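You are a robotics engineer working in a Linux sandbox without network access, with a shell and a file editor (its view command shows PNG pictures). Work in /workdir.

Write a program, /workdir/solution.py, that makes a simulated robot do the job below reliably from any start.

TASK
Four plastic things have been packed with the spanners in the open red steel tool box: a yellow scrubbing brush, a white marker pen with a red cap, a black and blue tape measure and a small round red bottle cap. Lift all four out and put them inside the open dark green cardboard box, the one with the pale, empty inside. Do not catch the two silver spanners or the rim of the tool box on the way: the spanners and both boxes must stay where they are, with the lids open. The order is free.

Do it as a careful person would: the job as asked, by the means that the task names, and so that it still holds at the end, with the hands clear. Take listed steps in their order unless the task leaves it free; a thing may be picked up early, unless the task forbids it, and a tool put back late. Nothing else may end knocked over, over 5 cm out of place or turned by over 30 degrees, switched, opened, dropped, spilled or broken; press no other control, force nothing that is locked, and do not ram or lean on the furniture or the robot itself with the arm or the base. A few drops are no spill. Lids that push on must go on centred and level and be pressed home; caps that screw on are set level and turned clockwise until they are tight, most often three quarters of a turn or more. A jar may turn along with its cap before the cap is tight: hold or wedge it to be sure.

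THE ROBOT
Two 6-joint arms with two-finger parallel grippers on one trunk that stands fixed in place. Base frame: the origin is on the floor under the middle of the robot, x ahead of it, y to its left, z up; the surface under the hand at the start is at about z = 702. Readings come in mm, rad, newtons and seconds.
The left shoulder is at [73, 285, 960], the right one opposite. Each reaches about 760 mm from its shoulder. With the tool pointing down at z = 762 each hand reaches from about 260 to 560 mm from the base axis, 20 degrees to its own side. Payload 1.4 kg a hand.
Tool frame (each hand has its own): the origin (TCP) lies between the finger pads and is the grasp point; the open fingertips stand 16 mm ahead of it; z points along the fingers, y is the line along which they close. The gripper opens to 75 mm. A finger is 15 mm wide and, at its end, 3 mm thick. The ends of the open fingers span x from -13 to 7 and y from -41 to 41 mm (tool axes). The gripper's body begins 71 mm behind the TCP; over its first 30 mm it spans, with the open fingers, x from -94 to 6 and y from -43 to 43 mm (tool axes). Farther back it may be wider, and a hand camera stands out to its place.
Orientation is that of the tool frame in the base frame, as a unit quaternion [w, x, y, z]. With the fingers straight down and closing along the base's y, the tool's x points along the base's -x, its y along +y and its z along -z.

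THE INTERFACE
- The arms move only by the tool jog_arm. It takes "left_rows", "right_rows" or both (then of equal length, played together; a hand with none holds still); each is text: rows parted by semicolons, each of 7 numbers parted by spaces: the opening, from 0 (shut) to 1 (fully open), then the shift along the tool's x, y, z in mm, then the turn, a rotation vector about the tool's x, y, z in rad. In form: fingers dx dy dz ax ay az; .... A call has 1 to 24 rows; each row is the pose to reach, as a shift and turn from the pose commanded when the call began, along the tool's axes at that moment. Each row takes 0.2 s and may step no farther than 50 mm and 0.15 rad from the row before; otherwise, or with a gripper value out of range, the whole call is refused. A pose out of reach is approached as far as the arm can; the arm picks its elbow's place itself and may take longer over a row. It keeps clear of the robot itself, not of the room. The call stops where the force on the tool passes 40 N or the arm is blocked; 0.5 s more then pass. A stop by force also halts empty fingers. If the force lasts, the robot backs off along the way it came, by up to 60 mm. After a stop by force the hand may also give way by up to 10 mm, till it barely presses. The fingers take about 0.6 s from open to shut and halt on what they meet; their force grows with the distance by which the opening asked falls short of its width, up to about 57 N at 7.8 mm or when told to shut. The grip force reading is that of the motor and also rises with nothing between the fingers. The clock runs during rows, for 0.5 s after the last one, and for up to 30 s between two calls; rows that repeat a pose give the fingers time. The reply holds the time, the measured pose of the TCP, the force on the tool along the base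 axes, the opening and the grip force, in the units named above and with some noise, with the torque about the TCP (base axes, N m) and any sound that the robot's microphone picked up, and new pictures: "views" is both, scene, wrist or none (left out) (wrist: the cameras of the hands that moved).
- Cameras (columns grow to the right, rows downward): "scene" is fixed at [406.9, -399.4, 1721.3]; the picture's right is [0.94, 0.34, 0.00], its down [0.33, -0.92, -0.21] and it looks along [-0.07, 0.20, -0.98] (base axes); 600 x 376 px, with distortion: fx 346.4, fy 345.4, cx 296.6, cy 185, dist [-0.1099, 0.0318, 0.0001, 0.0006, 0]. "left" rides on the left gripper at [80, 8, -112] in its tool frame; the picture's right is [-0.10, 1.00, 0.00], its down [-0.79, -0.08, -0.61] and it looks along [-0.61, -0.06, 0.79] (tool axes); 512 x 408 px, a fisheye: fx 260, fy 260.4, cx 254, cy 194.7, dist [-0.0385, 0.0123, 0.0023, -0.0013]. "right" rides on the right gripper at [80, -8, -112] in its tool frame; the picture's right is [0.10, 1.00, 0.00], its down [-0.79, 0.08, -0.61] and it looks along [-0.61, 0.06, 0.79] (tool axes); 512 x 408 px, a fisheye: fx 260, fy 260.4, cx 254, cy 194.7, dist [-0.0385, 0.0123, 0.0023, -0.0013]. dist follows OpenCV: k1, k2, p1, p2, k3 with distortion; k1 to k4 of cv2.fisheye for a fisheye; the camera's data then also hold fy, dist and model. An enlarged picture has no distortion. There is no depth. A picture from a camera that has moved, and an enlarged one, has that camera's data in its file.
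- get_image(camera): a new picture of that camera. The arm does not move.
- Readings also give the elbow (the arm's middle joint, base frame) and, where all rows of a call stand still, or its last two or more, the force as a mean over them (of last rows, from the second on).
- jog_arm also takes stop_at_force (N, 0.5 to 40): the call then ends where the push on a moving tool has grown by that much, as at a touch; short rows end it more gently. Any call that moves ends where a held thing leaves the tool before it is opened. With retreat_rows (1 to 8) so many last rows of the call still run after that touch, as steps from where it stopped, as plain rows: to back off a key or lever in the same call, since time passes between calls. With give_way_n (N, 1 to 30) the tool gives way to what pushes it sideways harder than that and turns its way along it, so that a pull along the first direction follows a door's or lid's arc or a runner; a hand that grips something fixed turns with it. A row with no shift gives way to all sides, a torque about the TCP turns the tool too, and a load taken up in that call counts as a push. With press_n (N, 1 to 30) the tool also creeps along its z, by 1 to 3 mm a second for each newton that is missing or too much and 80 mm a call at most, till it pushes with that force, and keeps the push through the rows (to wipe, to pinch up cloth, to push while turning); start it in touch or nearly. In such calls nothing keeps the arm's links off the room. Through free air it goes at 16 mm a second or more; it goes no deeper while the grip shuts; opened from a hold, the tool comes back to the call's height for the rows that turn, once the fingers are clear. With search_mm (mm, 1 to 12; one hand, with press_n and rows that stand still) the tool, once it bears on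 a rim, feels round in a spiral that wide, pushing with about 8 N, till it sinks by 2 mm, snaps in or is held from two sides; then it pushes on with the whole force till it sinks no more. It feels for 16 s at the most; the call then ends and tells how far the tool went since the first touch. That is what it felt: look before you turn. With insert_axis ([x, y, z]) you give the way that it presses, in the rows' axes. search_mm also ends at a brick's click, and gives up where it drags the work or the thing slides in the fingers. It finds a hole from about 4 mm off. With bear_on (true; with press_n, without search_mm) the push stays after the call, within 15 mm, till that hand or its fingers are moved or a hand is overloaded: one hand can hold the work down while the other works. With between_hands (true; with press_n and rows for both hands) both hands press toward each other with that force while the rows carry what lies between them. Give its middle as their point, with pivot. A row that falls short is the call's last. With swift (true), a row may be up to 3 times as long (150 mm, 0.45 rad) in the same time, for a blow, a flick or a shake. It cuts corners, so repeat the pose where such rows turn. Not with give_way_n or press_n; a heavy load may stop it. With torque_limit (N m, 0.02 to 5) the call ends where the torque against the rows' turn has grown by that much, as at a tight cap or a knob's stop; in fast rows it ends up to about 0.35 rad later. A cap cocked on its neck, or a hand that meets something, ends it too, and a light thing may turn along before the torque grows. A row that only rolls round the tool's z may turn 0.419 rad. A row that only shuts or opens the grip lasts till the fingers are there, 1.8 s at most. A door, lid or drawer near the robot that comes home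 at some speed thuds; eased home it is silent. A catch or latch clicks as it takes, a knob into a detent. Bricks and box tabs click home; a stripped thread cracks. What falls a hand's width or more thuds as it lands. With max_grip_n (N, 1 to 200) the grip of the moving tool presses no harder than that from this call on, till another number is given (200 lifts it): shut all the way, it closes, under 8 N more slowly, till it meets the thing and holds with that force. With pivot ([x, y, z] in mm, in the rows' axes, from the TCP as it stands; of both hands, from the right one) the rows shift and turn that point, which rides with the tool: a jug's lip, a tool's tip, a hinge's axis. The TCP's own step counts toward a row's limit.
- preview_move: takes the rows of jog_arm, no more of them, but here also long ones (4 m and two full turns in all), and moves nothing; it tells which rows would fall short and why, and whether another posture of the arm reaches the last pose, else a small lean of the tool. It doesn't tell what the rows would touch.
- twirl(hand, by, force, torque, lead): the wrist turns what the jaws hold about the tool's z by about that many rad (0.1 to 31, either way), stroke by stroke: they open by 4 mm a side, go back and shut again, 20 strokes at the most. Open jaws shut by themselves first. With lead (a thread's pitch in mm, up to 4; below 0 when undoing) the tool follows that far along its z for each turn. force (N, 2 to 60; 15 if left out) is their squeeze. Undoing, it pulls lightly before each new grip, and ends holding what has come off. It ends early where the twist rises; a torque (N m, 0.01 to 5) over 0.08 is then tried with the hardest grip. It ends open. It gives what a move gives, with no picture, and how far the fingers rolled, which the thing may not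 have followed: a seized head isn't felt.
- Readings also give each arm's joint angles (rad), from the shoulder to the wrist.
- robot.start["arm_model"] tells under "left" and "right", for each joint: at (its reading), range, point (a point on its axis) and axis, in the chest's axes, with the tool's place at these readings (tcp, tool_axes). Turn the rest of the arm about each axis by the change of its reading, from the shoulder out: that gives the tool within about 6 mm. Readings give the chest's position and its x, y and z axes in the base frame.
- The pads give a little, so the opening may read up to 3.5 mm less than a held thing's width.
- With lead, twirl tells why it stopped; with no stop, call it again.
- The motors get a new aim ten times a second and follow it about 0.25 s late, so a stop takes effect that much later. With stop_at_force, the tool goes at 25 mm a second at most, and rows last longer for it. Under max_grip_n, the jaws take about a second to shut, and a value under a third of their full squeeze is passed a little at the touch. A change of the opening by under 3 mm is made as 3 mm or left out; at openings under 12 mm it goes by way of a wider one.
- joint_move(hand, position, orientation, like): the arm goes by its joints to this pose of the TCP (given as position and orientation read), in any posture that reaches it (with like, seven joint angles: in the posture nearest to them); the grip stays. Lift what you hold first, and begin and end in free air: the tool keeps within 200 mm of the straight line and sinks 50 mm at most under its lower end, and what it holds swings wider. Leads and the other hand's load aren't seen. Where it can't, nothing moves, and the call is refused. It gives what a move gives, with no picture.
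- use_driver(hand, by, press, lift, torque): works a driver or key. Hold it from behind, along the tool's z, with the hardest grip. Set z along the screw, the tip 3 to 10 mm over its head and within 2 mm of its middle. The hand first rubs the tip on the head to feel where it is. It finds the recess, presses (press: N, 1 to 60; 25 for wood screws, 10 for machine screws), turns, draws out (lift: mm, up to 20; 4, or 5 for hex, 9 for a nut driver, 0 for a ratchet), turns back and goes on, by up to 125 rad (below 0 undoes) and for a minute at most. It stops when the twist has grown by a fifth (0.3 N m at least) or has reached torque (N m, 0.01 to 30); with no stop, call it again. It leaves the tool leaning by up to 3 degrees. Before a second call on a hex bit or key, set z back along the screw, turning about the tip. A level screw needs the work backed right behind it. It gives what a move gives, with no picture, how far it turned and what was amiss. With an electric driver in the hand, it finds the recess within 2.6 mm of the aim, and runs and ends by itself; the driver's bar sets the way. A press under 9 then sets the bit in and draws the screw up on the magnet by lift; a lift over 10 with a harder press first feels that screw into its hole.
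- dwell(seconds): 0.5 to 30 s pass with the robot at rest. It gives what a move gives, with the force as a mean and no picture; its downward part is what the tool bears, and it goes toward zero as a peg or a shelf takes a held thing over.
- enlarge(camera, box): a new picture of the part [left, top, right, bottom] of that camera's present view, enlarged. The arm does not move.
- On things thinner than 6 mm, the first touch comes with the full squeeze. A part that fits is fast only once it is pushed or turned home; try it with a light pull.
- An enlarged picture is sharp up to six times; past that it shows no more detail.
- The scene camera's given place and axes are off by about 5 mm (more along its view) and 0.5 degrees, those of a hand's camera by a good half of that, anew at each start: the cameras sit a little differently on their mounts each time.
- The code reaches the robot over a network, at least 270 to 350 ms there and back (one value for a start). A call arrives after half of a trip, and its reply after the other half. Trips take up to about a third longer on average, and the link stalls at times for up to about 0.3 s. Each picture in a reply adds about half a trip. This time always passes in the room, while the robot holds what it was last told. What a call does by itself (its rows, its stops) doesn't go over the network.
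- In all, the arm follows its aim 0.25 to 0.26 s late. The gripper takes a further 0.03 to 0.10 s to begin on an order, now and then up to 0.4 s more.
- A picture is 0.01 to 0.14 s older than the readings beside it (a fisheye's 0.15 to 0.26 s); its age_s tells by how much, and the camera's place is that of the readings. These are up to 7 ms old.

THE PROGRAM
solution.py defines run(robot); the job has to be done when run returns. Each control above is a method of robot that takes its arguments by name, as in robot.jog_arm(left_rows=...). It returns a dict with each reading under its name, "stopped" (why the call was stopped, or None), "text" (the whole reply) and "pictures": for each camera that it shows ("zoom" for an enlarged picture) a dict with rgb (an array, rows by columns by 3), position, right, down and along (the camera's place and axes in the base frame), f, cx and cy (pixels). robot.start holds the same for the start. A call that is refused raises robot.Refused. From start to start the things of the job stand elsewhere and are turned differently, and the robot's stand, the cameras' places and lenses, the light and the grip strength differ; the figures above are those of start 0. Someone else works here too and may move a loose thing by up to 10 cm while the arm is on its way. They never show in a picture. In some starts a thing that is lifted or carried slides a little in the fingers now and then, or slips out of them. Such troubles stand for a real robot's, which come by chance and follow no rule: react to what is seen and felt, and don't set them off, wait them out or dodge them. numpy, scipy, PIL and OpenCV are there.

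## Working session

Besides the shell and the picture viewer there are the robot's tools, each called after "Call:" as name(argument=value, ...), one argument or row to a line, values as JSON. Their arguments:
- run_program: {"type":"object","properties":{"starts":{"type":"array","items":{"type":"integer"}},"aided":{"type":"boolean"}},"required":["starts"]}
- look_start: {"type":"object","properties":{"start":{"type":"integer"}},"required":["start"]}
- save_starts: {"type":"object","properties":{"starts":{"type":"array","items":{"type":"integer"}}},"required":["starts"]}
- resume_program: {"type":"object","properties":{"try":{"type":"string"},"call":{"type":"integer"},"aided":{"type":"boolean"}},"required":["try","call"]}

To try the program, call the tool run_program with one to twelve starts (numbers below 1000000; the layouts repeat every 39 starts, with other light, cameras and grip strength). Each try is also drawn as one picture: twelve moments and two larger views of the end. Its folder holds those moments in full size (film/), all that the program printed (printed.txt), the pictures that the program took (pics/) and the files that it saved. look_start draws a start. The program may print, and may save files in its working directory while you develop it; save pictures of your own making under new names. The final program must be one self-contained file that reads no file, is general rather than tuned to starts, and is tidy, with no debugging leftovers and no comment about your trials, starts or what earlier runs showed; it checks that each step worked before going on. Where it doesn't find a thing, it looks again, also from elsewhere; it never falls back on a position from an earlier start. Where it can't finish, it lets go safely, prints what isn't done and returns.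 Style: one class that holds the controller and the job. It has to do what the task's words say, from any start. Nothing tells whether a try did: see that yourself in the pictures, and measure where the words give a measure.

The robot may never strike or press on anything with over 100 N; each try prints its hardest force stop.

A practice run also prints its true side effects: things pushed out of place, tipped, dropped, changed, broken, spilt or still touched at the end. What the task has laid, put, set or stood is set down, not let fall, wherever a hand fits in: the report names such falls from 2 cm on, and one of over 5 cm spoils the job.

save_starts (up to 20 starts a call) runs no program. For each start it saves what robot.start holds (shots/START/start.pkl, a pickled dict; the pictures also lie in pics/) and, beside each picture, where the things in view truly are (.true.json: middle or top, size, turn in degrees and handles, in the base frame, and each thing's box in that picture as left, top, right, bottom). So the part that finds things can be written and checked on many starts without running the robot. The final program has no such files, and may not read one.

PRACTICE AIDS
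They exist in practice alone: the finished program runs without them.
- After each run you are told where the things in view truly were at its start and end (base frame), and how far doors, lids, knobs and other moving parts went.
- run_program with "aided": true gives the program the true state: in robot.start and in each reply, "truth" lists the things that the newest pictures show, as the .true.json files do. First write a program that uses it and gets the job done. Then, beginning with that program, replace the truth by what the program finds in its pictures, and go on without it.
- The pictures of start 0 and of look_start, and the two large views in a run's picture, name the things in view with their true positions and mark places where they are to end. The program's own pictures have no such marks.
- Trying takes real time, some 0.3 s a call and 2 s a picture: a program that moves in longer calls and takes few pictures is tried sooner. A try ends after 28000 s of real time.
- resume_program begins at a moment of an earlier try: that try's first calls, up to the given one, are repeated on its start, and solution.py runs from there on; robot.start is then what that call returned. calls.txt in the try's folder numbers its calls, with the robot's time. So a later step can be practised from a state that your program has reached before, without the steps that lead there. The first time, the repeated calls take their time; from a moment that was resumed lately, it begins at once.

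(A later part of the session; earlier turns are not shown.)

```bash
cd /workdir; cat src/a_geom.py
```

```text
"""Move the four plastic things from the red tool box into the green cardboard box.

The scene camera maps the bench. Each hand picture is matched against that map, which tells where the hand
truly is. Grasps, places and paths are chosen for the room they leave round the arm, and each step is checked.
Units are mm and rad; poses are 4 x 4 matrices in the base frame.
"""
from itertools import chain, product
from types import SimpleNamespace as Record

import cv2
import numpy as np
from scipy.spatial import ConvexHull
from scipy.spatial.transform import Rotation

cv2.ipp.setUseIPP(False)        # OpenCV's own template matching is far quicker on small pictures

DEG = np.pi / 180
BENCH, FLOOR = 702.0, 705.0     # heights of the bench and of the floor of either box
RANDOM = np.random.default_rng(0)


# ---------------------------------------------------------------------------------------------------- poses

def turn(axis, angle):
    angle = np.asarray(angle, float)
    i, j = (axis + 1) % 3, (axis + 2) % 3
    T = np.zeros(angle.shape + (4, 4))
    T[..., axis, axis] = T[..., 3, 3] = 1
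    T[..., i, i] = T[..., j, j] = np.cos(angle)
    T[..., j, i] = np.sin(angle)
    T[..., i, j] = -T[..., j, i]
    return T


def shift(x=0.0, y=0.0, z=0.0):
    T = np.zeros(np.broadcast(x, y, z).shape + (4, 4)) + np.eye(4)
    T[..., 0, 3], T[..., 1, 3], T[..., 2, 3] = x, y, z
    return T


def planar(x, y, yaw, z=0.0):
    return shift(x, y, z) @ turn(2, yaw)


def inverse(T):
    return np.linalg.inv(T)


def apply(T, points):
    return np.asarray(points)[..., :3] @ T[..., :3, :3].swapaxes(-1, -2) + T[..., None, :3, 3]


def twist_of(T):
    return np.r_[T[:3, 3], Rotation.from_matrix(T[:3, :3]).as_rotvec()]


def pose_of(twist):
    T = shift(*twist[:3])
    T[:3, :3] = cv2.Rodrigues(np.array(twist[3:], float))[0]
    return T


def yaw_of(T):
    return np.arctan2(T[..., 1, 0], T[..., 0, 0])


def shift_between(A, B):
    return np.linalg.norm((A - B)[:3, 3])


def grid(*axes):
    return np.array(list(product(*axes)), float).T


# ------------------------------------------------------------------------------------------------- the arms

HANDS = ('right', 'left')
SIDE = {'right': 1, 'left': -1}
LIMITS = np.array([[-2.4, 2.4], [-1.3, 2.0], [0.5, 3.0], [-1.53, 1.53], [0.4, 2.74], [-2.05, 2.05]])
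LEVER = np.array([450.0, 450.0, 350.0, 250.0, 200.0, 130.0])    # how far the hand sweeps per rad of each joint
STIFFNESS = np.array([80.0, 80.0, 80.0, 10.0, 10.0, 10.0])      # N m per rad
STRAIGHT = np.arctan2(60, 245)      # the elbow's angle at full stretch; past it the arm would fold the other way
PARKED = np.array([-1.2, -0.35, 1.75, 1.35, np.pi / 2, 0.0])
DOWN = turn(1, np.pi)
FLANGE = turn(1, np.pi / 2) @ shift(44, 0, 166.3)
FULL_OPENING = 75.0
TIP = 16.0


def other_than(hand):
    return HANDS[hand == 'right']


def link_poses(hand, q):
    """Poses of upper arm, forearm, the two wrist links and the tool."""
    s, q = SIDE[hand], np.moveaxis(np.asarray(q, float), -1, 0)
    upper = shift(60, -300 * s, 960) @ turn(2, s * q[0]) @ shift(20) @ turn(1, q[1])
    fore = upper @ shift(z=264) @ turn(1, q[2] - np.pi / 2)
    wrist = fore @ shift(245, 0, 60) @ turn(1, q[3])
    knuckle = wrist @ shift(74) @ turn(2, s * (np.pi / 2 - q[4]))
    return upper, fore, wrist, knuckle, knuckle @ turn(0, s * q[5]) @ FLANGE


def tool_pose(hand, q):
    return link_poses(hand, q)[-1]


def joints_for(hand, T, least_bend=0.0):
    """Elbow-up joint angles for tool poses; a pose beyond reach is approached until the elbow has the least bend."""
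    s = SIDE[hand]
    W = shift(-60, 300 * s, -960) @ T @ inverse(FLANGE)
    azimuth = np.arctan2(W[..., 1, 3], W[..., 0, 3])
    W = turn(2, -azimuth) @ W
    pitch = np.arctan2(-W[..., 2, 0], W[..., 0, 0])
    out, up = W[..., 0, 3] - 20 - 74 * np.cos(pitch), W[..., 2, 3] + 74 * np.sin(pitch)
    a, b = 264.0, np.hypot(245, 60)
    bend = np.arccos(np.clip((out ** 2 + up ** 2 - a * a - b * b) / (2 * a * b), -1, np.cos(least_bend)))
    shoulder = np.arctan2(out, up) - np.arctan2(b * np.sin(bend), a + b * np.cos(bend))
    elbow = bend + STRAIGHT
    return np.stack([s * azimuth, shoulder, elbow, pitch - shoulder - elbow + np.pi / 2,
                     np.pi / 2 - s * np.arcsin(np.clip(W[..., 1, 0], -1, 1)),
                     s * np.arctan2(-W[..., 1, 2], W[..., 1, 1])], -1)


def sag(hand, q):
    """How far one newton that hangs at the tool pulls each joint off its aim."""
    heights = tool_pose(hand, q + np.vstack([np.zeros(6), 1e-3 * np.eye(6)]))[:, 2, 3]
    return (heights[1:] - heights[0]) / STIFFNESS


def resample(path, step):
    """The same path through joint space, in even steps."""
    path = np.asarray(path, float)
    length = np.r_[0, np.cumsum(np.linalg.norm(np.diff(path, axis=0) * LEVER, axis=1))]
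    at = np.linspace(0, length[-1], int(length[-1] / step) + 2)
    return np.stack([np.interp(at, length, column) for column in path.T], 1)


def beads(radius, *corners, gap=12.0):
    """Balls (x, y, z, radius) strung along a line through the corners."""
    corners = np.array(corners, float)
    points = [corners[:1]] + [np.linspace(a, b, int(np.linalg.norm(b - a) / gap + 1.9))[1:]
                              for a, b in zip(corners[:-1], corners[1:])]
    points = np.vstack(points)
    return np.c_[points, np.full(len(points), radius)]


def hand_balls(hand, opening):
    """Fingertips, rest of the fingers, gripper body and camera as balls in the tool frame."""
    def both(*strings):
        balls = np.vstack(strings) + [0, opening / 2, 0, 0]
        return np.vstack([balls, balls * [1, -1, 1, 1]])
    tips = both(beads(1.5, (4.5, 8, -12), (4.5, 1.5, 14.5), (-4, 1.5, 14.5), (-26, 3, -12), gap=7),
                beads(1.5, (4.5, 1.5, 4), (4.5, 1.5, -8)))
    fingers = both(beads(3, (3, 9, -21), (3, 23, -52), (-91, 23, -53), (-62, 8, -41), (-35, 3, -21)),
                   beads(3, (3, 23, -63), (-91, 23, -63), gap=16), beads(3, (-20, 7, -20), (-22, 17, -42)),
                   beads(3, (3, 3, -22), (3, 3, -52)), beads(3, (-91, 3, -53), (-91, 12, -53)))
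    rail = [(1, -38), (1, 38), (-89, 38), (-89, -38), (1, -38)]
    body = np.vstack([beads(5, *[(x, y, z) for x, y in rail], gap=16) for z in (-68, -81)]
                     + [beads(29, (-44, 0, -95), (-44, 0, -170), gap=15), beads(14, (-83, 0, -86), (-83, 0, -98))])
    y = -8 * SIDE[hand]
    return [tips, fingers, body, np.vstack([beads(7, (-12, 0, -122), (70, y, -122)), [[88, y, -122, 19]]])]


LINK_BALLS = [beads(44, (0, 0, 60), (0, 0, 264), gap=35),
              np.vstack([beads(37, (10, 0, 55), (215, 0, 60), gap=25), [[0, 0, 0, 52]]]),
              np.array([[0, 0, 0, 44], [22, 0, 18, 42], [42, 0, 42, 36]], float),
              np.array([[0, 0, 10, 33], [0, 0, 28, 35], [0, 0, 46, 37]], float)]


# --------------------------------------------------------------------------------------- room between things

FAR = 60.0      # gaps wider than this are all alike


def solid(T, low, high, pad=0.0, tag='', round_=False):
    """A block (or upright cylinder) that spans low to high in the frame T, thickened by pad."""
    low, high = np.array(low, float), np.array(high, float)
    return Record(frame=inverse(T @ shift(*(low + high) / 2)), half=(high - low) / 2, pad=pad, tag=tag, round=round_)


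def gaps(groups, solids):
    """Gap of each group of balls, given as (poses, balls), to each solid: an array of poses x groups x solids."""
    frames = np.array([s.frame for s in solids], np.float32)
    half = np.array([s.half for s in solids], np.float32)
    pad = np.array([s.pad for s in solids], np.float32)
    round_ = np.array([s.round for s in solids])
    result = np.full((len(groups[0][0]), len(groups), len(solids)), FAR, np.float32)
    for g, (poses, balls) in enumerate(groups):
        poses, balls = poses.astype(np.float32), balls.astype(np.float32)
        middle = np.append((balls[:, :3].min(0) + balls[:, :3].max(0)) / 2, np.float32(1))
        span = (np.linalg.norm(balls[:, :3] - middle[:3], axis=1) + balls[:, 3]).max()
        rough = ((poses @ middle) @ frames[:, :3].reshape(-1, 4).T).reshape(len(poses), -1, 3)
        rough = np.maximum(np.abs(rough) - half, 0)
        near = np.argwhere(np.einsum('psi,psi->ps', rough, rough) < (span + pad + FAR) ** 2)
        columns = np.vstack([balls[:, :3].T, np.ones(len(balls), np.float32)])
        for p, s in (near[i:i + 1500].T for i in range(0, len(near), 1500)):
            d = np.abs((frames[s, :3] @ poses[p]).reshape(-1, 4) @ columns).reshape(len(p), 3, -1)
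            discs = round_[s]
            if discs.any():
                d[discs, 0], d[discs, 1] = np.hypot(d[discs, 0], d[discs, 1]), 0
            d -= half[s][:, :, None]
            inside = np.minimum(d.max(1), 0)
            np.maximum(d, 0, out=d)
            distance = np.sqrt(np.einsum('pik,pik->pk', d, d)) + inside - balls[:, 3]
            result[p, g, s] = np.minimum(distance.min(1) - pad[s], FAR)
    return result


def risk(gap, scale=15.0):
    """Cost of a gap: about 1 at the given scale, rising fast below it."""
    floor = scale / 4
    return (scale / np.maximum(gap, floor)) ** 2 - (scale / FAR) ** 2 + 4 * np.maximum(floor - gap, 0)


# ---------------------------------------------------------------------------------- shapes of boxes and things

STEEL_HALF, STEEL_RIM = (192.5, 121.5), 778.0
STEEL_LID = shift(0, 124, STEEL_RIM) @ turn(0, -100 * DEG)      # the lid lies along -y of this frame
CARD_HALF, CARD_RIM = (111.0, 76.0), 773.0
CARD_LID = shift(0, 76, 775) @ turn(0, -150 * DEG)


def walls(T, half, low, high, thick, tag, middle=0.0):
    x, y = half
    T = T @ shift(y=middle)
    return [solid(T, (*a, low), (*b, high), tag=tag) for a, b in (
        ((-x, -y), (thick[0] - x, y)), ((x - thick[0], -y), (x, y)),
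        ((-x, -y), (x, thick[1] - y)), ((-x, y - thick[1]), (x, y)))]


def steel_solids(T):
    lid = T @ STEEL_LID
    return (walls(T, STEEL_HALF, BENCH, STEEL_RIM, (4, 4), 'steel')
            + walls(lid, (194, 124), 0, 26, (5, 5), 'steel', -123)
            + [solid(lid, (-194, -247, 22), (194, 1, 27), tag='steel'),
               solid(lid, (-75, -140, 27), (75, -105, 65), tag='steel')]
            + [solid(lid, (x - 22, -257, 0), (x + 22, -247, 24), tag='steel') for x in (-140, 140)]
            + [solid(T, (x - 16, -135, 740), (x + 16, -122, 795), tag='steel') for x in (-140, 140)])


def card_solids(T):
    lid = T @ CARD_LID
    ears = [lid @ shift(s * 111, -153) @ turn(2, s * 15 * DEG) @ shift(s * 23) for s in (-1, 1)]
    return (walls(T, CARD_HALF, BENCH, CARD_RIM, (5, 2), 'card')
            + [solid(lid, (-112, -154, -1), (112, 0, 2), tag='card lid'),
               solid(lid, (-112, -155, -66), (112, -152, 0), tag='card lid')]
            + [solid(ear, (-23, -3, -62), (23, 3, -8), tag='card lid') for ear in ears])


TRUNK = [solid(shift(), (-60, -415, 825), (172, 415, 893), tag='trunk'),
         solid(shift(), (-35, -35, 893), (35, 35, 1700), tag='trunk', round_=True)]


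def arm_solids(hand, q):
    upper, fore, _, _, tool = link_poses(hand, q)
    return [solid(upper, (0, 0, 0), (0, 0, 264), 50), solid(fore, (0, 0, 50), (265, 0, 50), 50),
            solid(tool, (-85, -50, -250), (0, 50, 0), 20), solid(tool, (0, 0, -122), (90, 0, -122), 25)]


def hand_solids(tool, opening):
    """What the hand hides from its own camera."""
    solids = [solid(tool, (-94, -66, -200), (7, 66, -58))]
    for side, (z0, z1, back, thick) in product((-1, 1), (
            (4, 16, -14, 5), (-8, 4, -23, 8), (-20, -8, -34, 12), (-32, -20, -50, 16), (-45, -32, -70, 21),
            (-60, -45, -94, 27))):
        y = sorted((side * (opening / 2 - 1), side * (opening / 2 + thick)))
        solids.append(solid(tool, (back, y[0], z0), (7, y[1], z1)))
    return solids


def loop(a, b, count=16):
    angle = np.arange(count) * 2 * np.pi / count
    return np.c_[a * np.cos(angle), b * np.sin(angle)]


def prism(outline, axis, *levels):
    """The outline repeated at these levels along the axis."""
    return np.vstack([np.insert(np.asarray(outline, float), axis, level, 1) for level in levels])


def rim(*corners):
    return beads(0, *[(x, y, 0) for x, y in corners + corners[:1]], gap=15)[:-1, :2]


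def hold(point, axis, width, rolls=(0,), cost=0.0, skews=(0,), flat=True):
    """Where the pads go, along which line they close, and by how much the tool may be rolled or skewed off it."""
    return Record(point=np.array([point], float), axis=np.array(axis, float), width=width, rolls=rolls, cost=cost,
                  skews=skews, flat=flat)


def spanner(length, head):
    x = length / 2 - head / 2
    return Record(parts=[(1, prism(rim((-x, -5), (x, -5), (x, 5), (-x, 5)), 2, 2, 5)),
                         (0.4, prism(loop(head * 0.35, head * 0.35, 8) - [x + head * 0.15, 0], 2, 0, 7)),
                         (0.6, prism(loop(head / 2, head / 2, 8) + [x, 0], 2, 0, 7))],
                  clues=('white',), rests=[shift()], blocks=[(0,), (1,), (2,)])


BRUSH_BLOCK = rim((-81, -17), (-75, -23), (45, -31.5), (58, -26), (78, -8), (81.5, 0), (78, 8), (58, 26), (45, 31.5),
                  (-75, 23), (-81, 17))
BRUSH_UNDERSIDE = prism([(-76, -21), (-76, 21), (62, 29), (62, -29)], 2, 23)
TAPE_SIDE = rim((-35, 0), (35, 0), (36, 30), (31, 48), (24, 61), (13, 65), (0, 66), (-13, 64), (-24, 56), (-32, 44),
                (-36, 28))
TAPE_CLIP = np.array([(-11, 15, 16), (-11, 15, 62), (11, 15, 62), (11, 15, 16)], float)
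LYING = [turn(0, 90 * DEG), turn(0, -90 * DEG)]

# parts: convex pieces, each with a tone for each clue; blocks: which parts share a collision block;
# rests: ways to lie still; force: the squeeze; leans: by how much the hand may lean sideways as it lets go;
# leeway: the gap credited to the thing as it is set down, as it slips past what it brushes
SHAPES = {
    'tape measure': Record(
        clues=('dark',), parts=[(1, prism(TAPE_SIDE, 1, -15, 15)), (0, TAPE_CLIP), (0, TAPE_CLIP * [-1, -1, 1])],
        blocks=[(0,)], rests=[shift()] + LYING, force=45, weight=1.5, leans=(), leeway=4,
        holds=[hold((x, 0, 45), (0, 1, 0), 32, (-8, 0, 8), abs(x) / 25, (-24, -12, 0, 12, 24)) for x in (-13, 0, 13)]
        + [hold((0, 0, 33), (0, 0, 1), 66, cost=1), hold((-1, 0, 34), (1, 0, 0), 68, (-8, 0, 8), 9)]),
    'marker pen': Record(
        clues=('white', 'red'),
        parts=[((1, 0), prism(loop(8.4, 8.4, 8), 0, *np.linspace(-60, 18, 6))),
               ((0, 1), prism(loop(9.2, 9.2, 8), 0, *np.linspace(20, 67.5, 4))),
               ((0, 1), prism(loop(7.5, 7.5, 8), 0, -67.5, -61))],
        blocks=[(0, 1, 2)], rests=[shift()], force=30, weight=0.2, leans=(-26, -13, 13, 26), leeway=3,
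        holds=[hold((x, 0, 0), (0, 1, 0), 16.5, (-12, -6, 0, 6, 12), abs(x) / 30, (-12, 0, 12), False)
               for x in (-45, -25, -3, 35)]),
    'bottle cap': Record(
        clues=('red',), parts=[(1, prism(loop(20, 20), 2, -11, 11))],
        blocks=[(0,)], rests=[shift(), LYING[0]], force=18, weight=0.1, leans=(-20, -10, 10, 20), leeway=5,
        holds=[hold((0, 0, 0), (np.cos(a), np.sin(a), 0), 40, (-8, 0, 8)) for a in np.arange(12) * 15 * DEG]
        + [hold((0, 0, 0), (0, 0, 1), 22)]),
    'brush': Record(
        clues=('yellow',),
        parts=[(0, prism(BRUSH_BLOCK * 0.9, 2, 0, 12)), (1, prism(BRUSH_BLOCK, 2, 24, 37)),
               (1, np.vstack([prism(loop(13, 9.5, 8) + [0, 74], 0, *np.linspace(-52, 33, 5)),
                                     prism(loop(9, 12, 6) - [62, 0], 2, 66), prism(loop(9, 12, 6) + [46, 0], 2, 62)])),
               (1, prism(loop(9, 12, 6) - [63, 0], 2, 38, 66)),
               (1, prism(loop(9, 12, 6) + [50, 0], 2, 38, 62)), (0, BRUSH_UNDERSIDE)],
        blocks=[(0, 1), (2,), (3,), (4,)], rests=[shift(), turn(0, 112 * DEG), turn(0, -112 * DEG)],
        force=50, weight=1.0, leans=(), leeway=1,
        holds=[hold((3, 0, 73), (0, 1, 0), 26, (-45, -33, -22, -11, 0, 11, 22, 33, 45), 0, (-10, 0, 10), False),
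               hold((0, 0, 74), (0, 0, 1), 20, (-30, -15, 0, 15, 30), 1, flat=False)]
        + [hold((-3, y, 19), (0, 0, 1), 37, (-24, -12, 0, 12, 24), 1, flat=False) for y in (-18, 18)]),
    'long spanner': spanner(174, 30),
    'short spanner': spanner(141, 23),
    'bottle': Record(
        clues=('ruddy', 'dark'),
        parts=[((0.5, 0), prism(loop(36, 36), 2, 0, 100)),
               ((1, 0), np.vstack([prism(loop(36, 36), 2, 100, 135), prism(loop(18, 18), 2, 172)])),
               ((0, 2), prism(loop(19, 19), 2, 174, 194))], blocks=[(0, 1, 2)]),
}
TO_MOVE = ('marker pen', 'tape measure', 'bottle cap', 'brush')     # the tall brush would bar the way if it came sooner
SPANNERS = ('long spanner', 'short spanner')
TO_FIND = ('brush', 'tape measure', 'marker pen', 'bottle cap') + SPANNERS
ROUND = ('bottle cap', 'bottle')


def corners_of(name):
    return np.vstack([points for _, points in SHAPES[name].parts])


def balls_of(name, T):
    points = apply(T, corners_of(name))
    return np.c_[points, np.ones(len(points))]


def filling_of(name):
    """Balls on and inside the thing, so that it can't straddle another unnoticed."""
    points = np.vstack([part + np.array(inward) * (part.mean(0) - part) for _, part in SHAPES[name].parts
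                        for inward in (0, (0, 1, 0), (0.5, 0, 0.5), (0.2, 0.5, 0))])
    points = np.unique(points.round(), axis=0)
    return np.c_[points, np.ones(len(points))]


def thing_solids(name, T, tag=None):
    shape = SHAPES[name]
    clouds = [np.vstack([shape.parts[i][1] for i in block]) for block in shape.blocks]
    return [solid(T, c.min(0), c.max(0), tag=tag or name, round_=name in ROUND) for c in clouds]


def level_of(name, T):
    return apply(T, corners_of(name))[..., 2].min(-1)


def set_down(name, T, level):
    """The poses T, raised or lowered until the thing rests on that level."""
    return shift(z=level - level_of(name, T)) @ T


def attitude_of(T):
    """The way a thing lies, apart from its place and heading."""
    return inverse(planar(*T[:2, 3], yaw_of(T), T[2, 3])) @ T
```

```bash
cd /workdir; cat src/b_see.py
```

```text
# ------------------------------------------------------------------------------------------------- pictures

DAYLIGHT = np.array([0.03, 0, -0.06])       # the tint of bench and floor for which the clues are laid out


def balance_of(picture):
    """Gains that take a camera's colour cast off, told from the greyish surfaces that fill most of its picture."""
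    rgb = np.float32(picture['rgb'][::3, ::3]).reshape(-1, 3)
    rgb = rgb[(rgb.min(1) > 30) & (rgb.max(1) < 250)]
    tints, usual = np.log(rgb / rgb[:, 1:2]), np.zeros(3)
    for reach in (0.45, 0.15):
        usual = np.median(np.vstack([usual, tints[np.abs(tints - usual).max(1) < reach]]), axis=0)
    return np.float32(np.exp(DAYLIGHT - usual))


def view_of(picture, balance=1):
    pose = shift(*picture['position'])
    pose[:3, :3] = Rotation.from_matrix(np.transpose([picture[k] for k in ('right', 'down', 'along')])).as_matrix()
    return Record(rgb=np.float32(picture['rgb']) * balance, pose=pose, lens=picture)


def pixels(view, points):
    """Where the points show in the picture; those that the lens can't see come out far off it."""
    x, y, z = np.moveaxis((points - view.pose[:3, 3]) @ view.pose[:3, :3], -1, 0)
    lens, k = view.lens, view.lens.get('dist')
    radius = np.hypot(x, y) + 1e-9
    angle = np.arctan2(radius, z)
    if lens.get('model') == 'fisheye':
        scale = angle * np.polyval([*k[::-1], 1], angle ** 2) / radius
        u, v = x * scale, y * scale
    else:
        u, v = x / np.maximum(z, 1), y / np.maximum(z, 1)
        if k is not None:
            r2 = u * u + v * v
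            scale = np.polyval([k[4], k[1], k[0], 1], r2) + 2 * k[2] * v + 2 * k[3] * u
            u, v = u * scale + k[3] * r2, v * scale + k[2] * r2
    uv = np.stack([lens['cx'] + lens['f'] * u, lens['cy'] + lens.get('fy', lens['f']) * v], -1)
    return np.where(angle[..., None] < 1.03, uv, -99).astype(np.float32)


def framed(view, uv, margin=2):
    return ((uv > margin) & (uv < np.array(view.lens['rgb'].shape[1::-1]) - 1 - margin)).all(-1)


def lookup(image, uv):
    return cv2.remap(image, np.asarray(uv, np.float32), None, cv2.INTER_LINEAR)


def blur(image, sigma):
    return cv2.GaussianBlur(image, (0, 0), sigma)


def hidden(eye, points, solids, margin=0.0):
    """Which of the points lie behind or in a solid, seen from the eye."""
    rays = (points - eye).reshape(-1, 3).T.astype(np.float32)
    result = np.zeros(rays.shape[1], bool)
    for s in solids:
        start, half = apply(s.frame, [eye]).T.astype(np.float32), np.float32(s.half + s.pad + margin)[:, None]
        if (np.abs(start) < half).all():
            continue
        rate = 1 / (s.frame[:3, :3].astype(np.float32) @ rays + 1e-6)
        a, b = (-half - start) * rate, (half - start) * rate
        result |= np.maximum(np.minimum(a, b).max(0), 0) < np.minimum(np.maximum(a, b).min(0), 1)
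    return result.reshape(points.shape[:-1])


def in_sight(view, points, solids):
    return framed(view, pixels(view, points)) & ~hidden(view.pose[:3, 3], points, solids)


def climb(score, guesses, spread, rounds=12, count=96):
    """Random search from the guesses with shrinking steps: the best parameters and their score."""
    guesses = np.atleast_2d(np.array(guesses, float))
    values = score(guesses)
    for i in range(rounds):
        best = np.argsort(-values)[:max(12 - i, 3)]
        trials = guesses[np.resize(best, count)] + RANDOM.normal(size=(count, len(spread))) * spread * 0.75 ** i
        guesses, values = np.vstack([guesses[best], trials]), np.r_[values[best], score(trials)]
    return guesses[values.argmax()], values.max()


def sheet_of(view, frame, half, step, blockers=(), pale=False):
    """The picture as it falls on the plane z = 0 of the frame, and which of it is in plain sight.
    pale: the ground there is bench or cardboard rather than red paint."""
    x, y = np.meshgrid(np.arange(-half[0], half[0], step), np.arange(-half[1], half[1], step))
    points = apply(frame, np.stack([x, y, 0 * x], -1))
    eye, uv = view.pose[:3, 3], pixels(view, points)
    shrink = step * view.lens['f'] / np.linalg.norm(eye - frame[:3, 3])
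    seen = framed(view, uv) & (lookup(view.rgb, uv).max(-1) > 3)
    covered = np.float32(hidden(eye, points[::2, ::2], blockers, 1.5))
    seen &= cv2.resize(covered, x.shape[::-1]) < 0.3
    return Record(rgb=lookup(blur(view.rgb, max(0.4 * shrink, 0.5)), uv), seen=np.float32(seen), points=points,
                  frame=frame, half=np.array(half), step=step, eye=apply(inverse(frame), [eye])[0], clues={},
                  pale=pale, light=np.log(np.percentile(view.rgb[::4, ::4, 0], 90) + 4))


def onto(sheet, poses, points):
    """Where the points of a model fall on the sheet, as columns and rows."""
    p = apply(inverse(sheet.frame) @ poses, points) - sheet.eye
    return (sheet.eye[:2] + p[..., :2] * sheet.eye[2] / np.maximum(-p[..., 2:], 12) + sheet.half) / sheet.step


# ----------------------------------------------------------------------- clues: what each pixel looks like

def local_mean(sheet, image, reach):
    return blur(image * sheet.seen, reach / sheet.step) / (blur(sheet.seen, reach / sheet.step) + 1e-4)


def clue(sheet, kind):
    """From -1 to 1 for each pixel of the sheet: does it look like this kind of surface? 0 where it is hidden."""
    def usual(image, percent):
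        return np.percentile(image[sheet.seen >= sheet.seen.max()][::7], percent)

    if kind not in sheet.clues:
        r, g, b = np.moveaxis(np.log(sheet.rgb + 4), -1, 0)
        if kind == 'ruddy' or kind == 'red' and sheet.pale:
            value = (r - g - 0.27) * 6
        elif kind == 'relief':
            value = (g - local_mean(sheet, g, 2.5 * sheet.step + 2)) * 8
        elif kind == 'crease':
            value = (blur(g, 0.6) - blur(g, 1.6)) * 25
        elif kind == 'plain':
            grain = np.abs(g - local_mean(sheet, g, 1.2 * sheet.step))
            value = np.minimum(1 - local_mean(sheet, np.minimum(grain / (usual(grain, 50) + 1e-4), 3), 4),
                               np.minimum((0.3 - np.abs(r - b)) * 8, (g - usual(g, 50) + 0.8) * 3))
        elif kind == 'yellow':
            value = (g - b - 0.6 * (r - g) - 0.3) * 6
        elif kind == 'white':
            value = np.minimum(np.minimum(0.36 - r + g, 0.4 - g + b) * 6, (g - usual(r, 50) + 0.4) * 5)
            if sheet.pale:
                warmth = blur(r - b, 1)
                value = np.minimum(value, 15 * (usual(warmth, 40) - warmth) + 3 * (g - local_mean(sheet, g, 15)) - 0.6)
        elif kind == 'dark':
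            gloom = usual(r, 70) - r
            if sheet.pale:      # shadows there are warmer than black plastic
                gloom = sheet.light - r - 0.52 - 4 * np.clip(r - b - usual(r - b, 40), -0.07, 0.1)
            value = np.minimum((0.38 - r + g + 0.8 * (b - g) + 0.45 * np.clip(gloom - 0.7, 0, 1)) * 6, (gloom - 0.35) * 5)
            value = np.maximum(value, (b - r - 0.15) * 5)
        else:       # red plastic is a cooler and brighter red than the paint of the tool box
            tint, pink = 0.6 * (r - g) + b - g, 0.12 * (r - g) + b - g
            glow = np.clip(r - local_mean(sheet, r, 30), -0.3, 0.6)
            value = 18 * (tint - max(usual(tint, 80), 0.2)) - 1.7 + 2.2 * glow + 9 * np.maximum(glow - 0.25, 0)
            highlight = np.minimum(30 * (pink - usual(pink, 75) - 0.045), 10 * glow - 1)
            value = np.minimum(np.maximum(value, highlight), (r - g - 0.27) * 6)
        sheet.clues[kind] = np.float32(np.clip(value, -1, 1)) * sheet.seen
    return sheet.clues[kind]


# -------------------------------------------------------------------------------- fitting models to a sheet

def paint(shape, spots, corner, size):
    """The model's tones on a canvas. A part with four corners is a face that shows from one side only."""
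    canvas = np.zeros((size[1], size[0], len(shape.clues)), np.float32)
    spots, first = np.int32((spots - corner) * 16), 0
    for tone, points in shape.parts:
        spot, first = spots[first:first + len(points)], first + len(points)
        if len(spot) > 4 or cv2.contourArea(spot, True) > 0:
            cv2.fillConvexPoly(canvas, cv2.convexHull(spot), tone, shift=4)
    return canvas


def scorer(sheet, shape):
    """A function that tells for each pose how well the model's tones agree with the clues (in square mm)."""
    clues = np.dstack([clue(sheet, kind) for kind in shape.clues])
    corners, size = np.vstack([points for _, points in shape.parts]), np.array(sheet.seen.shape[::-1])

    def score(poses):
        spots = onto(sheet, poses, corners)
        low, high = np.clip(spots.min(1), 0, size - 1).astype(int), np.clip(spots.max(1) + 2, 1, size).astype(int)
        return sheet.step ** 2 * np.array([np.vdot(paint(shape, s, a, b - a), clues[a[1]:b[1], a[0]:b[0]])
                                           for s, a, b in zip(spots, low, high)])
    return score


def search(sheet, shape, rest, yaw_step, cell, reach):
    """Poses (x, y, yaw in the sheet's frame) worth trying for the model, which stands at rest in that frame."""
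    clues = np.dstack([clue(sheet, kind) for kind in shape.clues])
    corners = np.vstack([points for _, points in shape.parts])
    n, pad = int(cell / sheet.step / 2), int(reach / sheet.step)
    padded = np.pad(clues, ((pad, pad + 2 * n), (pad, pad + 2 * n), (0, 0)))
    found = []
    for row, column in product(*[range(n, size + n - 1, 2 * n) for size in sheet.seen.shape]):
        window = padded[row - n:row + n + 2 * pad, column - n:column + n + 2 * pad]
        if (window > 0).sum() < 10:
            continue
        middle = np.array([column, row])
        for yaw in np.arange(0, 360, yaw_step) * DEG:
            T = sheet.frame @ planar(*(middle * sheet.step - sheet.half), yaw) @ rest
            spots = onto(sheet, T, corners)
            low = np.clip(spots.min(0) - middle, -pad, pad - 2).astype(int) + pad
            high = np.clip(spots.max(0) - middle + 2, 1 - pad, pad).astype(int) + pad
            canvas = paint(shape, spots, middle - pad + low, high - low)
            part = window[low[1]:high[1] + 2 * n, low[0]:high[0] + 2 * n]
            _, value, _, at = cv2.minMaxLoc(cv2.matchTemplate(part, canvas, cv2.TM_CCORR))
            found.append((value, *((middle - n + at) * sheet.step - sheet.half), yaw))
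    return np.array(sorted(found, reverse=True)[:600]).reshape(-1, 4)[:, 1:]


def slide(sheet, shape, T, spread, guesses=((0, 0, 0),), rest=np.eye(4), rounds=10):
    """The best fitting pose that a level shift and turn of T gives, and its score."""
    score = scorer(sheet, shape)
    size = np.abs(np.vstack([points for _, points in shape.parts])[:, :2]).max()
    level = planar(*T[:2, 3], yaw_of(sheet.frame), T[2, 3])

    def poses(p):
        return level @ planar(*p.T) @ inverse(level) @ T @ rest

    best, value = climb(lambda p: score(poses(p)), guesses, spread * np.array([1, 1, 1.3 / size]), rounds, 48)
    return poses(best), value


def face(T, tone, back, x, y):
    """A flat face that looks along the z of T, and its other side."""
    corners = apply(T, [(x[0], y[0], 0), (x[1], y[0], 0), (x[1], y[1], 0), (x[0], y[1], 0)])
    return [(tone, corners)] + ([(back, corners[::-1])] if back else [])


def block(T, low, high):
    return apply(T, grid(*zip(low, high)).T)


def judge(sheet, shape, T):
    """Which share of the model is in sight, and how well its worst clue and all its clues agree there (-1 to 1)."""
    spots = onto(sheet, T, np.vstack([points for _, points in shape.parts]))
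    low = np.clip(spots.min(0), -1000, 1000)
    whole = np.abs(paint(shape, spots, low, np.clip(spots.max(0) - low + 2, 1, 1000).astype(int))).sum((0, 1))
    canvas = paint(shape, spots, 0, sheet.seen.shape[::-1])
    shown = (np.abs(canvas) * sheet.seen[..., None]).sum((0, 1))
    agreed = np.array([np.vdot(canvas[..., i], clue(sheet, kind)) for i, kind in enumerate(shape.clues)])
    return shown.sum() / (whole.sum() + 1), (agreed / (shown + 1)).min(), agreed.sum() / (shown.sum() + 1)


def coarser(sheet, factor, kinds):
    def shrink(a):
        return cv2.resize(a, None, fx=1 / factor, fy=1 / factor, interpolation=cv2.INTER_AREA)
    return Record(**{**vars(sheet), 'step': sheet.step * factor, 'seen': shrink(sheet.seen),
                     'half': sheet.half - sheet.step * (factor - 1) / 2,
                     'clues': {kind: shrink(clue(sheet, kind)) for kind in kinds}})


def best_fit(sheet, name, rest):
    """The pose at which the thing, lying as at rest, fits the sheet best, and its score."""
    shape, upright = SHAPES[name], name in ROUND and rest[2, 2] > 0.9
    rough = coarser(sheet, max(int(3.5 / sheet.step), 1), shape.clues)
    rest = shift(z=-sheet.frame[2, 3]) @ rest
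    guesses = search(rough, shape, rest, 360 if upright else 15, max(sheet.eye[2] / 4, 70), 150)[:40]
    return slide(sheet, shape, slide(sheet, shape, sheet.frame, 3, guesses, rest)[0], 2) if len(guesses) else (None, 0)


def hunt(sheet, name, level, odds):
    """Where the thing lies on that level; None if it doesn't show. odds: how likely it is to have toppled."""
    shape, found = SHAPES[name], [(0, 0, None)]
    length, *others = np.ptp(corners_of(name), axis=0)
    around = shift(*np.array([[0.5, -0.5, 0, 0], [0, 0, 0.6, -0.6]]) * [[length], [max(others)]])
    for i, rest in enumerate(shape.rests):
        T, value = best_fit(sheet, name, set_down(name, rest, level))
        if value > 0:
            shown, worst, agreed = judge(sheet, shape, T)
            plan = planar(*T[:2, 3], yaw_of(T))
            beside = scorer(sheet, shape)(plan @ around @ inverse(plan) @ T)
            if worst > 0.3 and shown * agreed > 0.33 and beside.max() < 0.7 * value:
                found.append((value * (odds if i else 1), i, T))
    return max(found)[2]


def recheck(view, name, T, blockers, pale):
    """The thing's pose T as the view bears it out or puts it right, and how well they agree (1 if it is hidden)."""
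    shape, corners = SHAPES[name], apply(T, corners_of(name))
    middle = (corners.min(0) + corners.max(0)) / 2
    sheet = sheet_of(view, shift(*middle), np.ptp(corners[:, :2], axis=0) / 2 + 60, 1.0, blockers, pale)
    shown, _, before = judge(sheet, shape, T)
    if shown < 0.45 or sheet.eye[2] < 30:
        return T, 1.0
    fitted = slide(sheet, shape, T, 3)[0]
    agreed = judge(sheet, shape, fitted)[2]
    DEBUG('recheck', name, shown, before, agreed, (fitted - T)[:2, 3])
    return fitted if agreed > max(before + 0.12, 0.45) else T, max(agreed, before)


def shell(half, rim, thick, inner, floor, outer):
    """An open box as seen from above: its inner walls, its floor and those outer walls that face the eye."""
    (x, y), (dx, dy) = half, thick
    return (face(shift(z=rim), inner, None, (-x, x), (-y, y))
            + face(shift(z=FLOOR), floor, None, (dx - x, x - dx), (dy - y, y - dy))
            + [part for i, (a, b) in enumerate(((x, y), (y, x)) * 2) for part in
               face(turn(2, i * np.pi / 2) @ shift(y=-b) @ turn(0, np.pi / 2), outer, None, (-a, a), (BENCH, rim))])


def strip(tone, T, low, high):
    return [(tone, block(T, low, high))]


# ------------------------------------------------------------------------------- matching a view to the map

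def matches(old, new, size, reach):
    """Points of the ground on the old sheet, and where the same pattern lies on the new one."""
    def pattern(sheet):
        red = np.log(sheet.rgb[..., 0] + 10)
        return np.clip(local_mean(sheet, red, 0.7 * sheet.step) - local_mean(sheet, red, 4 * sheet.step),
                       -0.15, 0.15) * sheet.seen
    a, b = pattern(old), np.pad(pattern(new), reach)
    usable = cv2.blur(old.seen * new.seen, (2 * size + 1,) * 2, borderType=cv2.BORDER_CONSTANT) > 0.6
    usable[:size] = usable[-size:] = usable[:, :size] = usable[:, -size:] = False
    places, pairs = np.argwhere(usable[::5, ::5]) * 5, []
    for y, x in places[RANDOM.permutation(len(places))[:500]]:
        fit = cv2.matchTemplate(b[y - size:y + size + 2 * reach + 1, x - size:x + size + 2 * reach + 1],
                                a[y - size:y + size + 1, x - size:x + size + 1], cv2.TM_CCOEFF_NORMED)
        _, top, _, (i, j) = cv2.minMaxLoc(fit)
        if top > 0.5 and 0 < i < 2 * reach and 0 < j < 2 * reach:
            before, after = fit[[j, j - 1], [i - 1, i]], fit[[j, j + 1], [i + 1, i]]
            offset = np.array([i, j]) - reach + 0.5 * (after - before) / (2 * top - after - before + 1e-6)
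            pairs.append((old.points[y, x], old.points[y, x] + old.frame[:3, :2] @ offset * old.step))
    return np.array(pairs).reshape(-1, 2, 3).transpose(1, 0, 2)


# ---------------------------------------------------------------------------------------------- fitting edges

def edges(*lines, gap=5.0):
    """Points along the lines, each paired with a point a little farther on."""
    strings = [beads(0, *line, gap=gap)[:, :3] for line in lines]
    return np.stack([np.vstack([s[:-1] for s in strings]), np.vstack([s[1:] for s in strings])])


def oblong(x, y, z):
    return [(-x, -y, z), (x, -y, z), (x, y, z), (-x, y, z), (-x, -y, z)]


def trace(view, model, T, blockers, spread):
    """The pose near T at which the model's edges lie on edges of the picture, and the share that does.
    spread: how far to look along x, y, z and in turn (as a shift at the model's rim)."""
    model = model[:, in_sight(view, apply(T, model.mean(0) * [0.96, 0.96, 1]), blockers)]
    if model.shape[1] < 12:
        return T, 0.0
    shade = blur(np.log(view.rgb + 12), 0.8)
    gy, gx = np.gradient(shade, axis=(0, 1))
    tensor = np.dstack([(a * b).mean(-1) for a, b in ((gx, gx), (gx, gy), (gy, gy))])
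    scale = view.lens['f'] / np.linalg.norm(apply(T, model[0]) - view.pose[:3, 3], axis=1).mean()
    spread = np.array(spread) / [1, 1, 1, np.abs(model[..., :2]).max()]
    x, y = np.moveaxis(np.diff(pixels(view, apply(T, model.swapaxes(0, 1))), axis=1)[:, 0], -1, 0)
    across = np.stack([y * y, -2 * x * y, x * x], -1) / (x * x + y * y + 1e-6)[:, None]

    def poses(p):
        return T @ planar(p[..., 0], p[..., 1], p[..., 3], p[..., 2])

    def strength(p):
        energy = lookup(smooth, pixels(view, apply(poses(p), model.mean(0))))
        crossing = (energy * across).sum(-1)
        lead = np.sqrt(np.maximum(crossing, 0)) - np.sqrt(np.maximum(energy[..., 0] + energy[..., 2] - crossing, 0))
        return lead / (np.abs(lead) + 0.025)

    best = RANDOM.uniform(-1, 1, (400, 4)) * spread
    for width in (0.25, 0.1):
        smooth = blur(tensor, max(width * spread[0] * scale, 1))
        best = climb(lambda p: strength(p).mean(1), best, spread * 1.5 * width, 10)[0]
    return poses(best), (strength(best[None]) > 0.2).mean()


FINGER_LINES = ([(6, 37.5, 16), (6, 40.3, 16), (6, 43.1, 0), (6, 45.5, -12), (6, 53.2, -30), (6, 61.2, -49.5),
                 (6, 61.2, -62.5), (-40, 61.2, -62.5)], [(-37.9, 37.5, -32), (-25.3, 37.5, -12), (-8.6, 37.5, 12)])
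FINGER_EDGES = edges(*[np.array(line) * [1, side, 1] for line in FINGER_LINES for side in (-1, 1)], gap=3)
GREEN = (-1.5, 0, 0)

# Each box: tones to find it by, edges to fit it by, and how coarse and how wide the search for it is
BOXES = {
    'steel': Record(
        half=STEEL_HALF, solids=steel_solids, clues=('ruddy', 'relief'), coarse=4, reach=520,
        parts=(shell(STEEL_HALF, STEEL_RIM, (2, 2), (1, -1), (1, 0), (1, -1))
               + strip((1, -1), STEEL_LID, (-194, -247, 0), (194, -2, 26))
               + strip((-1, 3), shift(), (-185, 122.5, 777), (185, 125.5, 779))),
        edges=edges(oblong(191.5, 120.5, STEEL_RIM), oblong(190, 119, FLOOR + 1), gap=8),
        frame=block(shift(), (-215, -145, BENCH), (215, 145, STEEL_RIM))),
    'card': Record(
        half=CARD_HALF, solids=card_solids, clues=('relief', 'plain', 'crease'), coarse=2, reach=330,
        parts=(shell(CARD_HALF, CARD_RIM, (4, 1.5), (-0.7, 0.1, 0), (0, 0.2, 0), GREEN)
               + [part for low, high in (((-111, -76), (111, -75)), ((-111, 75), (111, 76)),
                                         ((-111, -76), (-109, 76)), ((109, -76), (111, 76)))
                  for part in strip((-0.7, 0, -2), shift(), (*low, CARD_RIM - 1), (*high, CARD_RIM))]
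               + face(CARD_LID @ turn(1, np.pi), (0.7, 0.2, 0), GREEN, (-111, 111), (-153, -1))
               + face(CARD_LID @ shift(y=-153) @ turn(0, np.pi / 2), GREEN, (0, 0, 0), (-145, 145), (-64, 0))),
        edges=edges(oblong(110.5, 75.5, CARD_RIM), oblong(105.5, 73, FLOOR + 1),
                    apply(CARD_LID, [(-111, 0, -1.5), (-111, -153, -1.5), (111, -153, -1.5), (111, 0, -1.5)])),
        frame=block(shift(), (-150, -115, BENCH), (150, 220, CARD_RIM))),
}


def bench_sheet(scene, blockers, level=CARD_RIM):
    """All of the bench that the arms can reach."""
    return sheet_of(scene, shift(560, -80, level), (460, 690), 3.0, blockers)


def box_guesses(box, *sheets):
    """Poses at which the box may stand, the likeliest first. The first sheet places it unless it shows little."""
    frame, found = sheets[0].frame, []
    rest = shift(z=-frame[2, 3])
    guesses = search(coarser(sheets[0], box.coarse, box.clues), box, rest, 8, 230, box.reach)
    while len(guesses) and len(found) < 24:
        near = np.vstack([guesses[0], guesses[0] + RANDOM.normal(size=(200, 3)) * [16, 16, 3 * DEG]])
        poses, votes = zip(*[slide(sheet, box, frame, 5, near, rest, 8) for sheet in sheets])
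        found.append((sum(votes), poses[np.argmax([4 * votes[0], *votes[1:]])]))
        outlines = apply(frame @ planar(*guesses.T) @ rest, box.frame)
        guesses = guesses[np.linalg.norm(outlines - outlines[0], axis=-1).max(-1) > 70]
    for _, T in sorted(found, key=lambda pair: -pair[0])[:8]:
        yield T
```

```bash
cd /workdir; cat runs/018_start2046/debug.txt | cut -c1-190 | grep -v -e '^ *[0-9.]* *register' -e ' map ' | head -90; cat dev/build.py
```

```text
[5 20s] bottle [ 651.4 -307.3] 4881.45
[5 20s] found brush steel [623.1  -6.8 705. ] -90.51 1.0
[5 20s] found tape measure steel [393.6  27.5 705. ] -88.57 1.0
[5 20s] found marker pen steel [504.8 -10.2 714.2] -89.97 1.0
[5 20s] found long spanner steel [567.3  27.3 705. ] -89.91 1.0
[5 20s] found short spanner steel [453.6  -0.2 705. ] -89.83 1.0
[6 20s] fingers [-0.8 -0.2  2.1] 0.94
[7 39s] register 402 [ 7.8  0.6 -5.6]
[8 42s] register 427 [-2.3 -2.1  0.4]
[8 42s] found bottle cap steel [394.5 -57.  716. ] -6.84 1.0
[8 42s] pack [('brus', 10.0), ('tape', 19.8), ('mark', 16.8), ('bott', 27.3)] 78.77
[8 42s] pack [('brus', 10.0), ('tape', 17.0), ('mark', 12.6), ('bott', 27.1)] 72.48
[8 42s] move marker pen right 10.04 12.6 width 16.5 to [ 346.6 -246.2  714.2]
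[9 42s] fingers [-2.  -4.2  2.8] 0.93
[11 89s] register 354 [  9.9 -27.1  -9.3]
[14 117s] register 323 [-4.8  1.3  1.2]
[14 117s] recheck tape measure 0.73 0.46 0.53 [6.  1.1]
[14 117s] recheck marker pen 0.66 0.75 0.77 [ 1.3 -0.1]
[15 121s] register 249 [0.6 1.4 0.2]
[15 121s] recheck tape measure 0.52 0.57 0.76 [-3.7  5.7]
[15 121s] recheck marker pen 0.7 0.67 0.68 [0.7 0.1]
[17 126s] grip marker pen 15.9 [-1.  -0.3  1.7]
[19 136s] box [-4.  -7.7 -4.1] 0.94
[20 138s] box [-1.9 -0.4 -0.4] 0.95
[20 138s] straight down True
[22 143s] put marker pen [-0.3 -0.2 -1.6] [-2.4, 0.0, 5.4] 15.6
[28 154s] recheck brush 1.0 0.91 0.92 [-0.1 -0.1]
[28 154s] recheck tape measure 0.86 0.8 0.81 [ 0.4 -0.2]
[28 154s] recheck long spanner 0.95 0.78 0.79 [-0.1  0.2]
[28 154s] recheck short spanner 0.6 0.61 0.7 [-0.3  1.2]
[28 154s] recheck marker pen 1.0 0.57 0.73 [-1.8 -2. ]
[28 154s] pack [('brus', 11.5), ('tape', 18.3), ('bott', 26.8)] 58.05
[28 154s] pack [('brus', 11.5), ('tape', 18.3), ('bott', 27.1)] 58.1
[28 154s] move tape measure right 13.6 18.3 width 68 to [ 348.6 -282.5  705. ]
[31 206s] register 462 [ 1.8 -6.5 -5.2]
[31 206s] recheck tape measure 1.0 0.74 0.79 [1.1 1.5]
[31 206s] recheck bottle cap 1.0 0.65 0.7 [-0.5 -2.1]
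[32 210s] register 489 [ 0.5 -0.1  1.1]
[32 210s] recheck tape measure 1.0 0.75 0.78 [0.2 0.7]
[32 210s] recheck bottle cap 1.0 0.66 0.7 [ 0.1 -1.8]
[33 214s] register 313 [ 0.8  0.2 -0.4]
[33 214s] recheck tape measure 0.98 0.7 0.74 [-0.7  2.1]
[33 214s] recheck bottle cap 1.0 0.71 0.75 [-1.5 -2.1]
[35 219s] grip tape measure 71.3 [ 0.  -0.7 -0.1]
[37 227s] box [ 5.2 -6.1  1.7] 0.93
[38 230s] box [-1.5  0.6 -2.1] 0.92
[38 230s] straight down True
[40 235s] put tape measure [ 4.4 -1.1  5.8] [-4.6, 0.0, 9.9] 70.4
[47 247s] recheck brush 1.0 0.91 0.92 [-0.1 -0.2]
[47 247s] recheck long spanner 0.95 0.78 0.8 [-0.1 -0.2]
[47 247s] recheck short spanner 0.6 0.59 0.7 [-0.3  1.1]
[47 247s] recheck marker pen 1.0 0.75 0.77 [ 0.6 -0.1]
[47 247s] recheck tape measure 1.0 0.88 0.88 [ 0.3 -1.7]
[47 247s] drag bottle cap left 5.11 7.59 [15.6 88.6] [44.1 11. ]
[50 292s] register 281 [6.6 0.9 4.9]
[50 292s] recheck bottle cap 1.0 0.73 0.76 [-1.5 -1.5]
[51 294s] register 173 [ 0.7  0.4 -0.1]
[51 294s] recheck bottle cap 0.79 0.82 0.85 [0.3 0.6]
[61 321s] recheck brush 1.0 0.92 0.92 [-0.2 -0.3]
[61 321s] recheck long spanner 0.95 0.77 0.8 [-0.1 -0.2]
[61 321s] recheck short spanner 0.6 0.59 0.69 [-0.3 -0.5]
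[61 321s] recheck marker pen 1.0 0.75 0.76 [ 0.  -0.1]
[61 321s] recheck tape measure 1.0 0.86 0.87 [ 1.1 -2. ]
[61 321s] found bottle cap steel [407.4  10.1 716. ] 11.04 1.0
[61 321s] pack [('brus', 12.5), ('bott', 16.3)] 30.37
[61 321s] pack [('brus', 11.7), ('bott', 14.5)] 27.19
[61 321s] move bottle cap right 5.06 14.53 width 40 to [ 437.9 -261.2  716. ]
[64 351s] register 454 [ 4.7 -8.6 -2. ]
[64 351s] recheck bottle cap 1.0 0.15 0.36 [9.7 1.2]
[65 354s] register 446 [-0.2  2.1  0.9]
[65 354s] recheck bottle cap 1.0 0.24 0.34 [4.3 4.5]
[68 362s] grip bottle cap 21.2 [ 1.1  0.1 -0.4]
[71 376s] PRINT Trouble: the right hand did not get hold of the bottle cap
[71 376s] 
[74 376s] recheck brush 1.0 0.91 0.92 [-0.2 -0.3]
[74 376s] recheck long spanner 0.95 0.77 0.79 [-0.1  0.8]
[74 376s] recheck short spanner 0.6 0.58 0.69 [-0.4  0.1]
[74 376s] recheck marker pen 1.0 0.75 0.77 [1. 0.]
[74 376s] recheck tape measure 1.0 0.87 0.87 [ 0.6 -1.8]
[74 376s] found bottle cap steel [410.5   0.4 716. ] 11.55 1.0
[74 376s] pack [('brus', 11.6), ('bott', 17.3)] 29.92
[74 376s] pack [('brus', 11.3), ('bott', 17.4)] 29.94
[74 376s] move bottle cap right 7.87 17.45 width 40 to [ 437.4 -262.   716. ]
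[77 405s] register 463 [-0.2 -2.  -1.3]
[77 405s] recheck bottle cap 1.01 0.33 0.55 [ 9.3 -1.9]
[78 408s] register 448 [0.1 2.2 1.6]
[78 408s] recheck bottle cap 1.0 0.32 0.36 [0.7 4.6]
[80 416s] grip bottle cap 21.2 [-1.2  0.4 -1.7]
[83 430s] PRINT Trouble: the right hand did not get hold of the bottle cap
[83 430s] 
"""python dev/build.py dev|final"""
import sys,glob,re
src=''.join(open(f).read() for f in sorted(glob.glob('/workdir/src/*.py')))
if sys.argv[1]=='final':
    src=re.sub(r'^ *DEBUG\(.*\n','',src,flags=re.M)
else:
    src+=open('/workdir/dev/wrap.py').read()
open('/workdir/solution.py','w').write(src);compile(src,'s','exec');print(len(src.splitlines()),'lines')
```

```bash
cd /workdir; cat dev/rep.py | head -70; sed -n 55,68p runs/018_start2046/calls.txt | cut -c1-120
```

```text
from lib import *
import lib; lib.job(); from lib import *
import copy
def at(L,i):
    """Job as it stood just before call i+1 (after all that was computed from call i), with the readings of call i"""
    J=Job(Record(start=L[0][2]));vars(J).update(copy.deepcopy(L[min(i+1,len(L)-1)][3]))
    J.reading=[r for n,k,r,t in L[:i+1] if 'right_position' in r][-1]
    for h in HANDS:
        if L[i][3] and L[i][3]['arms'][h].held and not J.arms[h].held: J.arms[h].held=L[i][3]['arms'][h].held
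    return J
def pic(L,i):
    J=at(L,i);c,p=list(L[i][2]['pictures'].items())[-1]
    return J,c,(J.hand_view(c,p) if c in HANDS else view_of(p))
def overlay(L,i,sc=1):
    J,c,v=pic(L,i);cl=[apply(T,corners_of(k)) for k,T in J.things.items()]+[apply(T,BOXES[k].edges[0,::2]) for k,T in J.boxes.items()]
    if c in HANDS and J.arms[c].held: cl.append(apply(J.tool(c)@J.arms[c].held.carried,corners_of(J.arms[c].held.name)))
    return show(v,cl,sc,0.7,i)
if __name__=='__main__':
    L=load(sys.argv[1]);mont([overlay(L,int(i),0.85 if L[int(i)][0]=='enlarge' else 1) for i in sys.argv[2:]],'v/a.png',3)
55 308.7 s jog_arm
56 311.1 s jog_arm
57 316.9 s jog_arm
58 320.9 s jog_arm
59 321.3 s get_image
60 321.9 s enlarge
61 322.9 s enlarge
62 335.1 s jog_arm
63 347.3 s jog_arm
64 351.0 s jog_arm
65 354.1 s jog_arm
66 356.8 s jog_arm
67 358.3 s jog_arm
68 362.2 s jog_arm
```

```bash
cd /workdir; ./py dev/rep.py 018_start2046 60 61 64 65 2>&1 | tail -3
```

```text
(no output)
```

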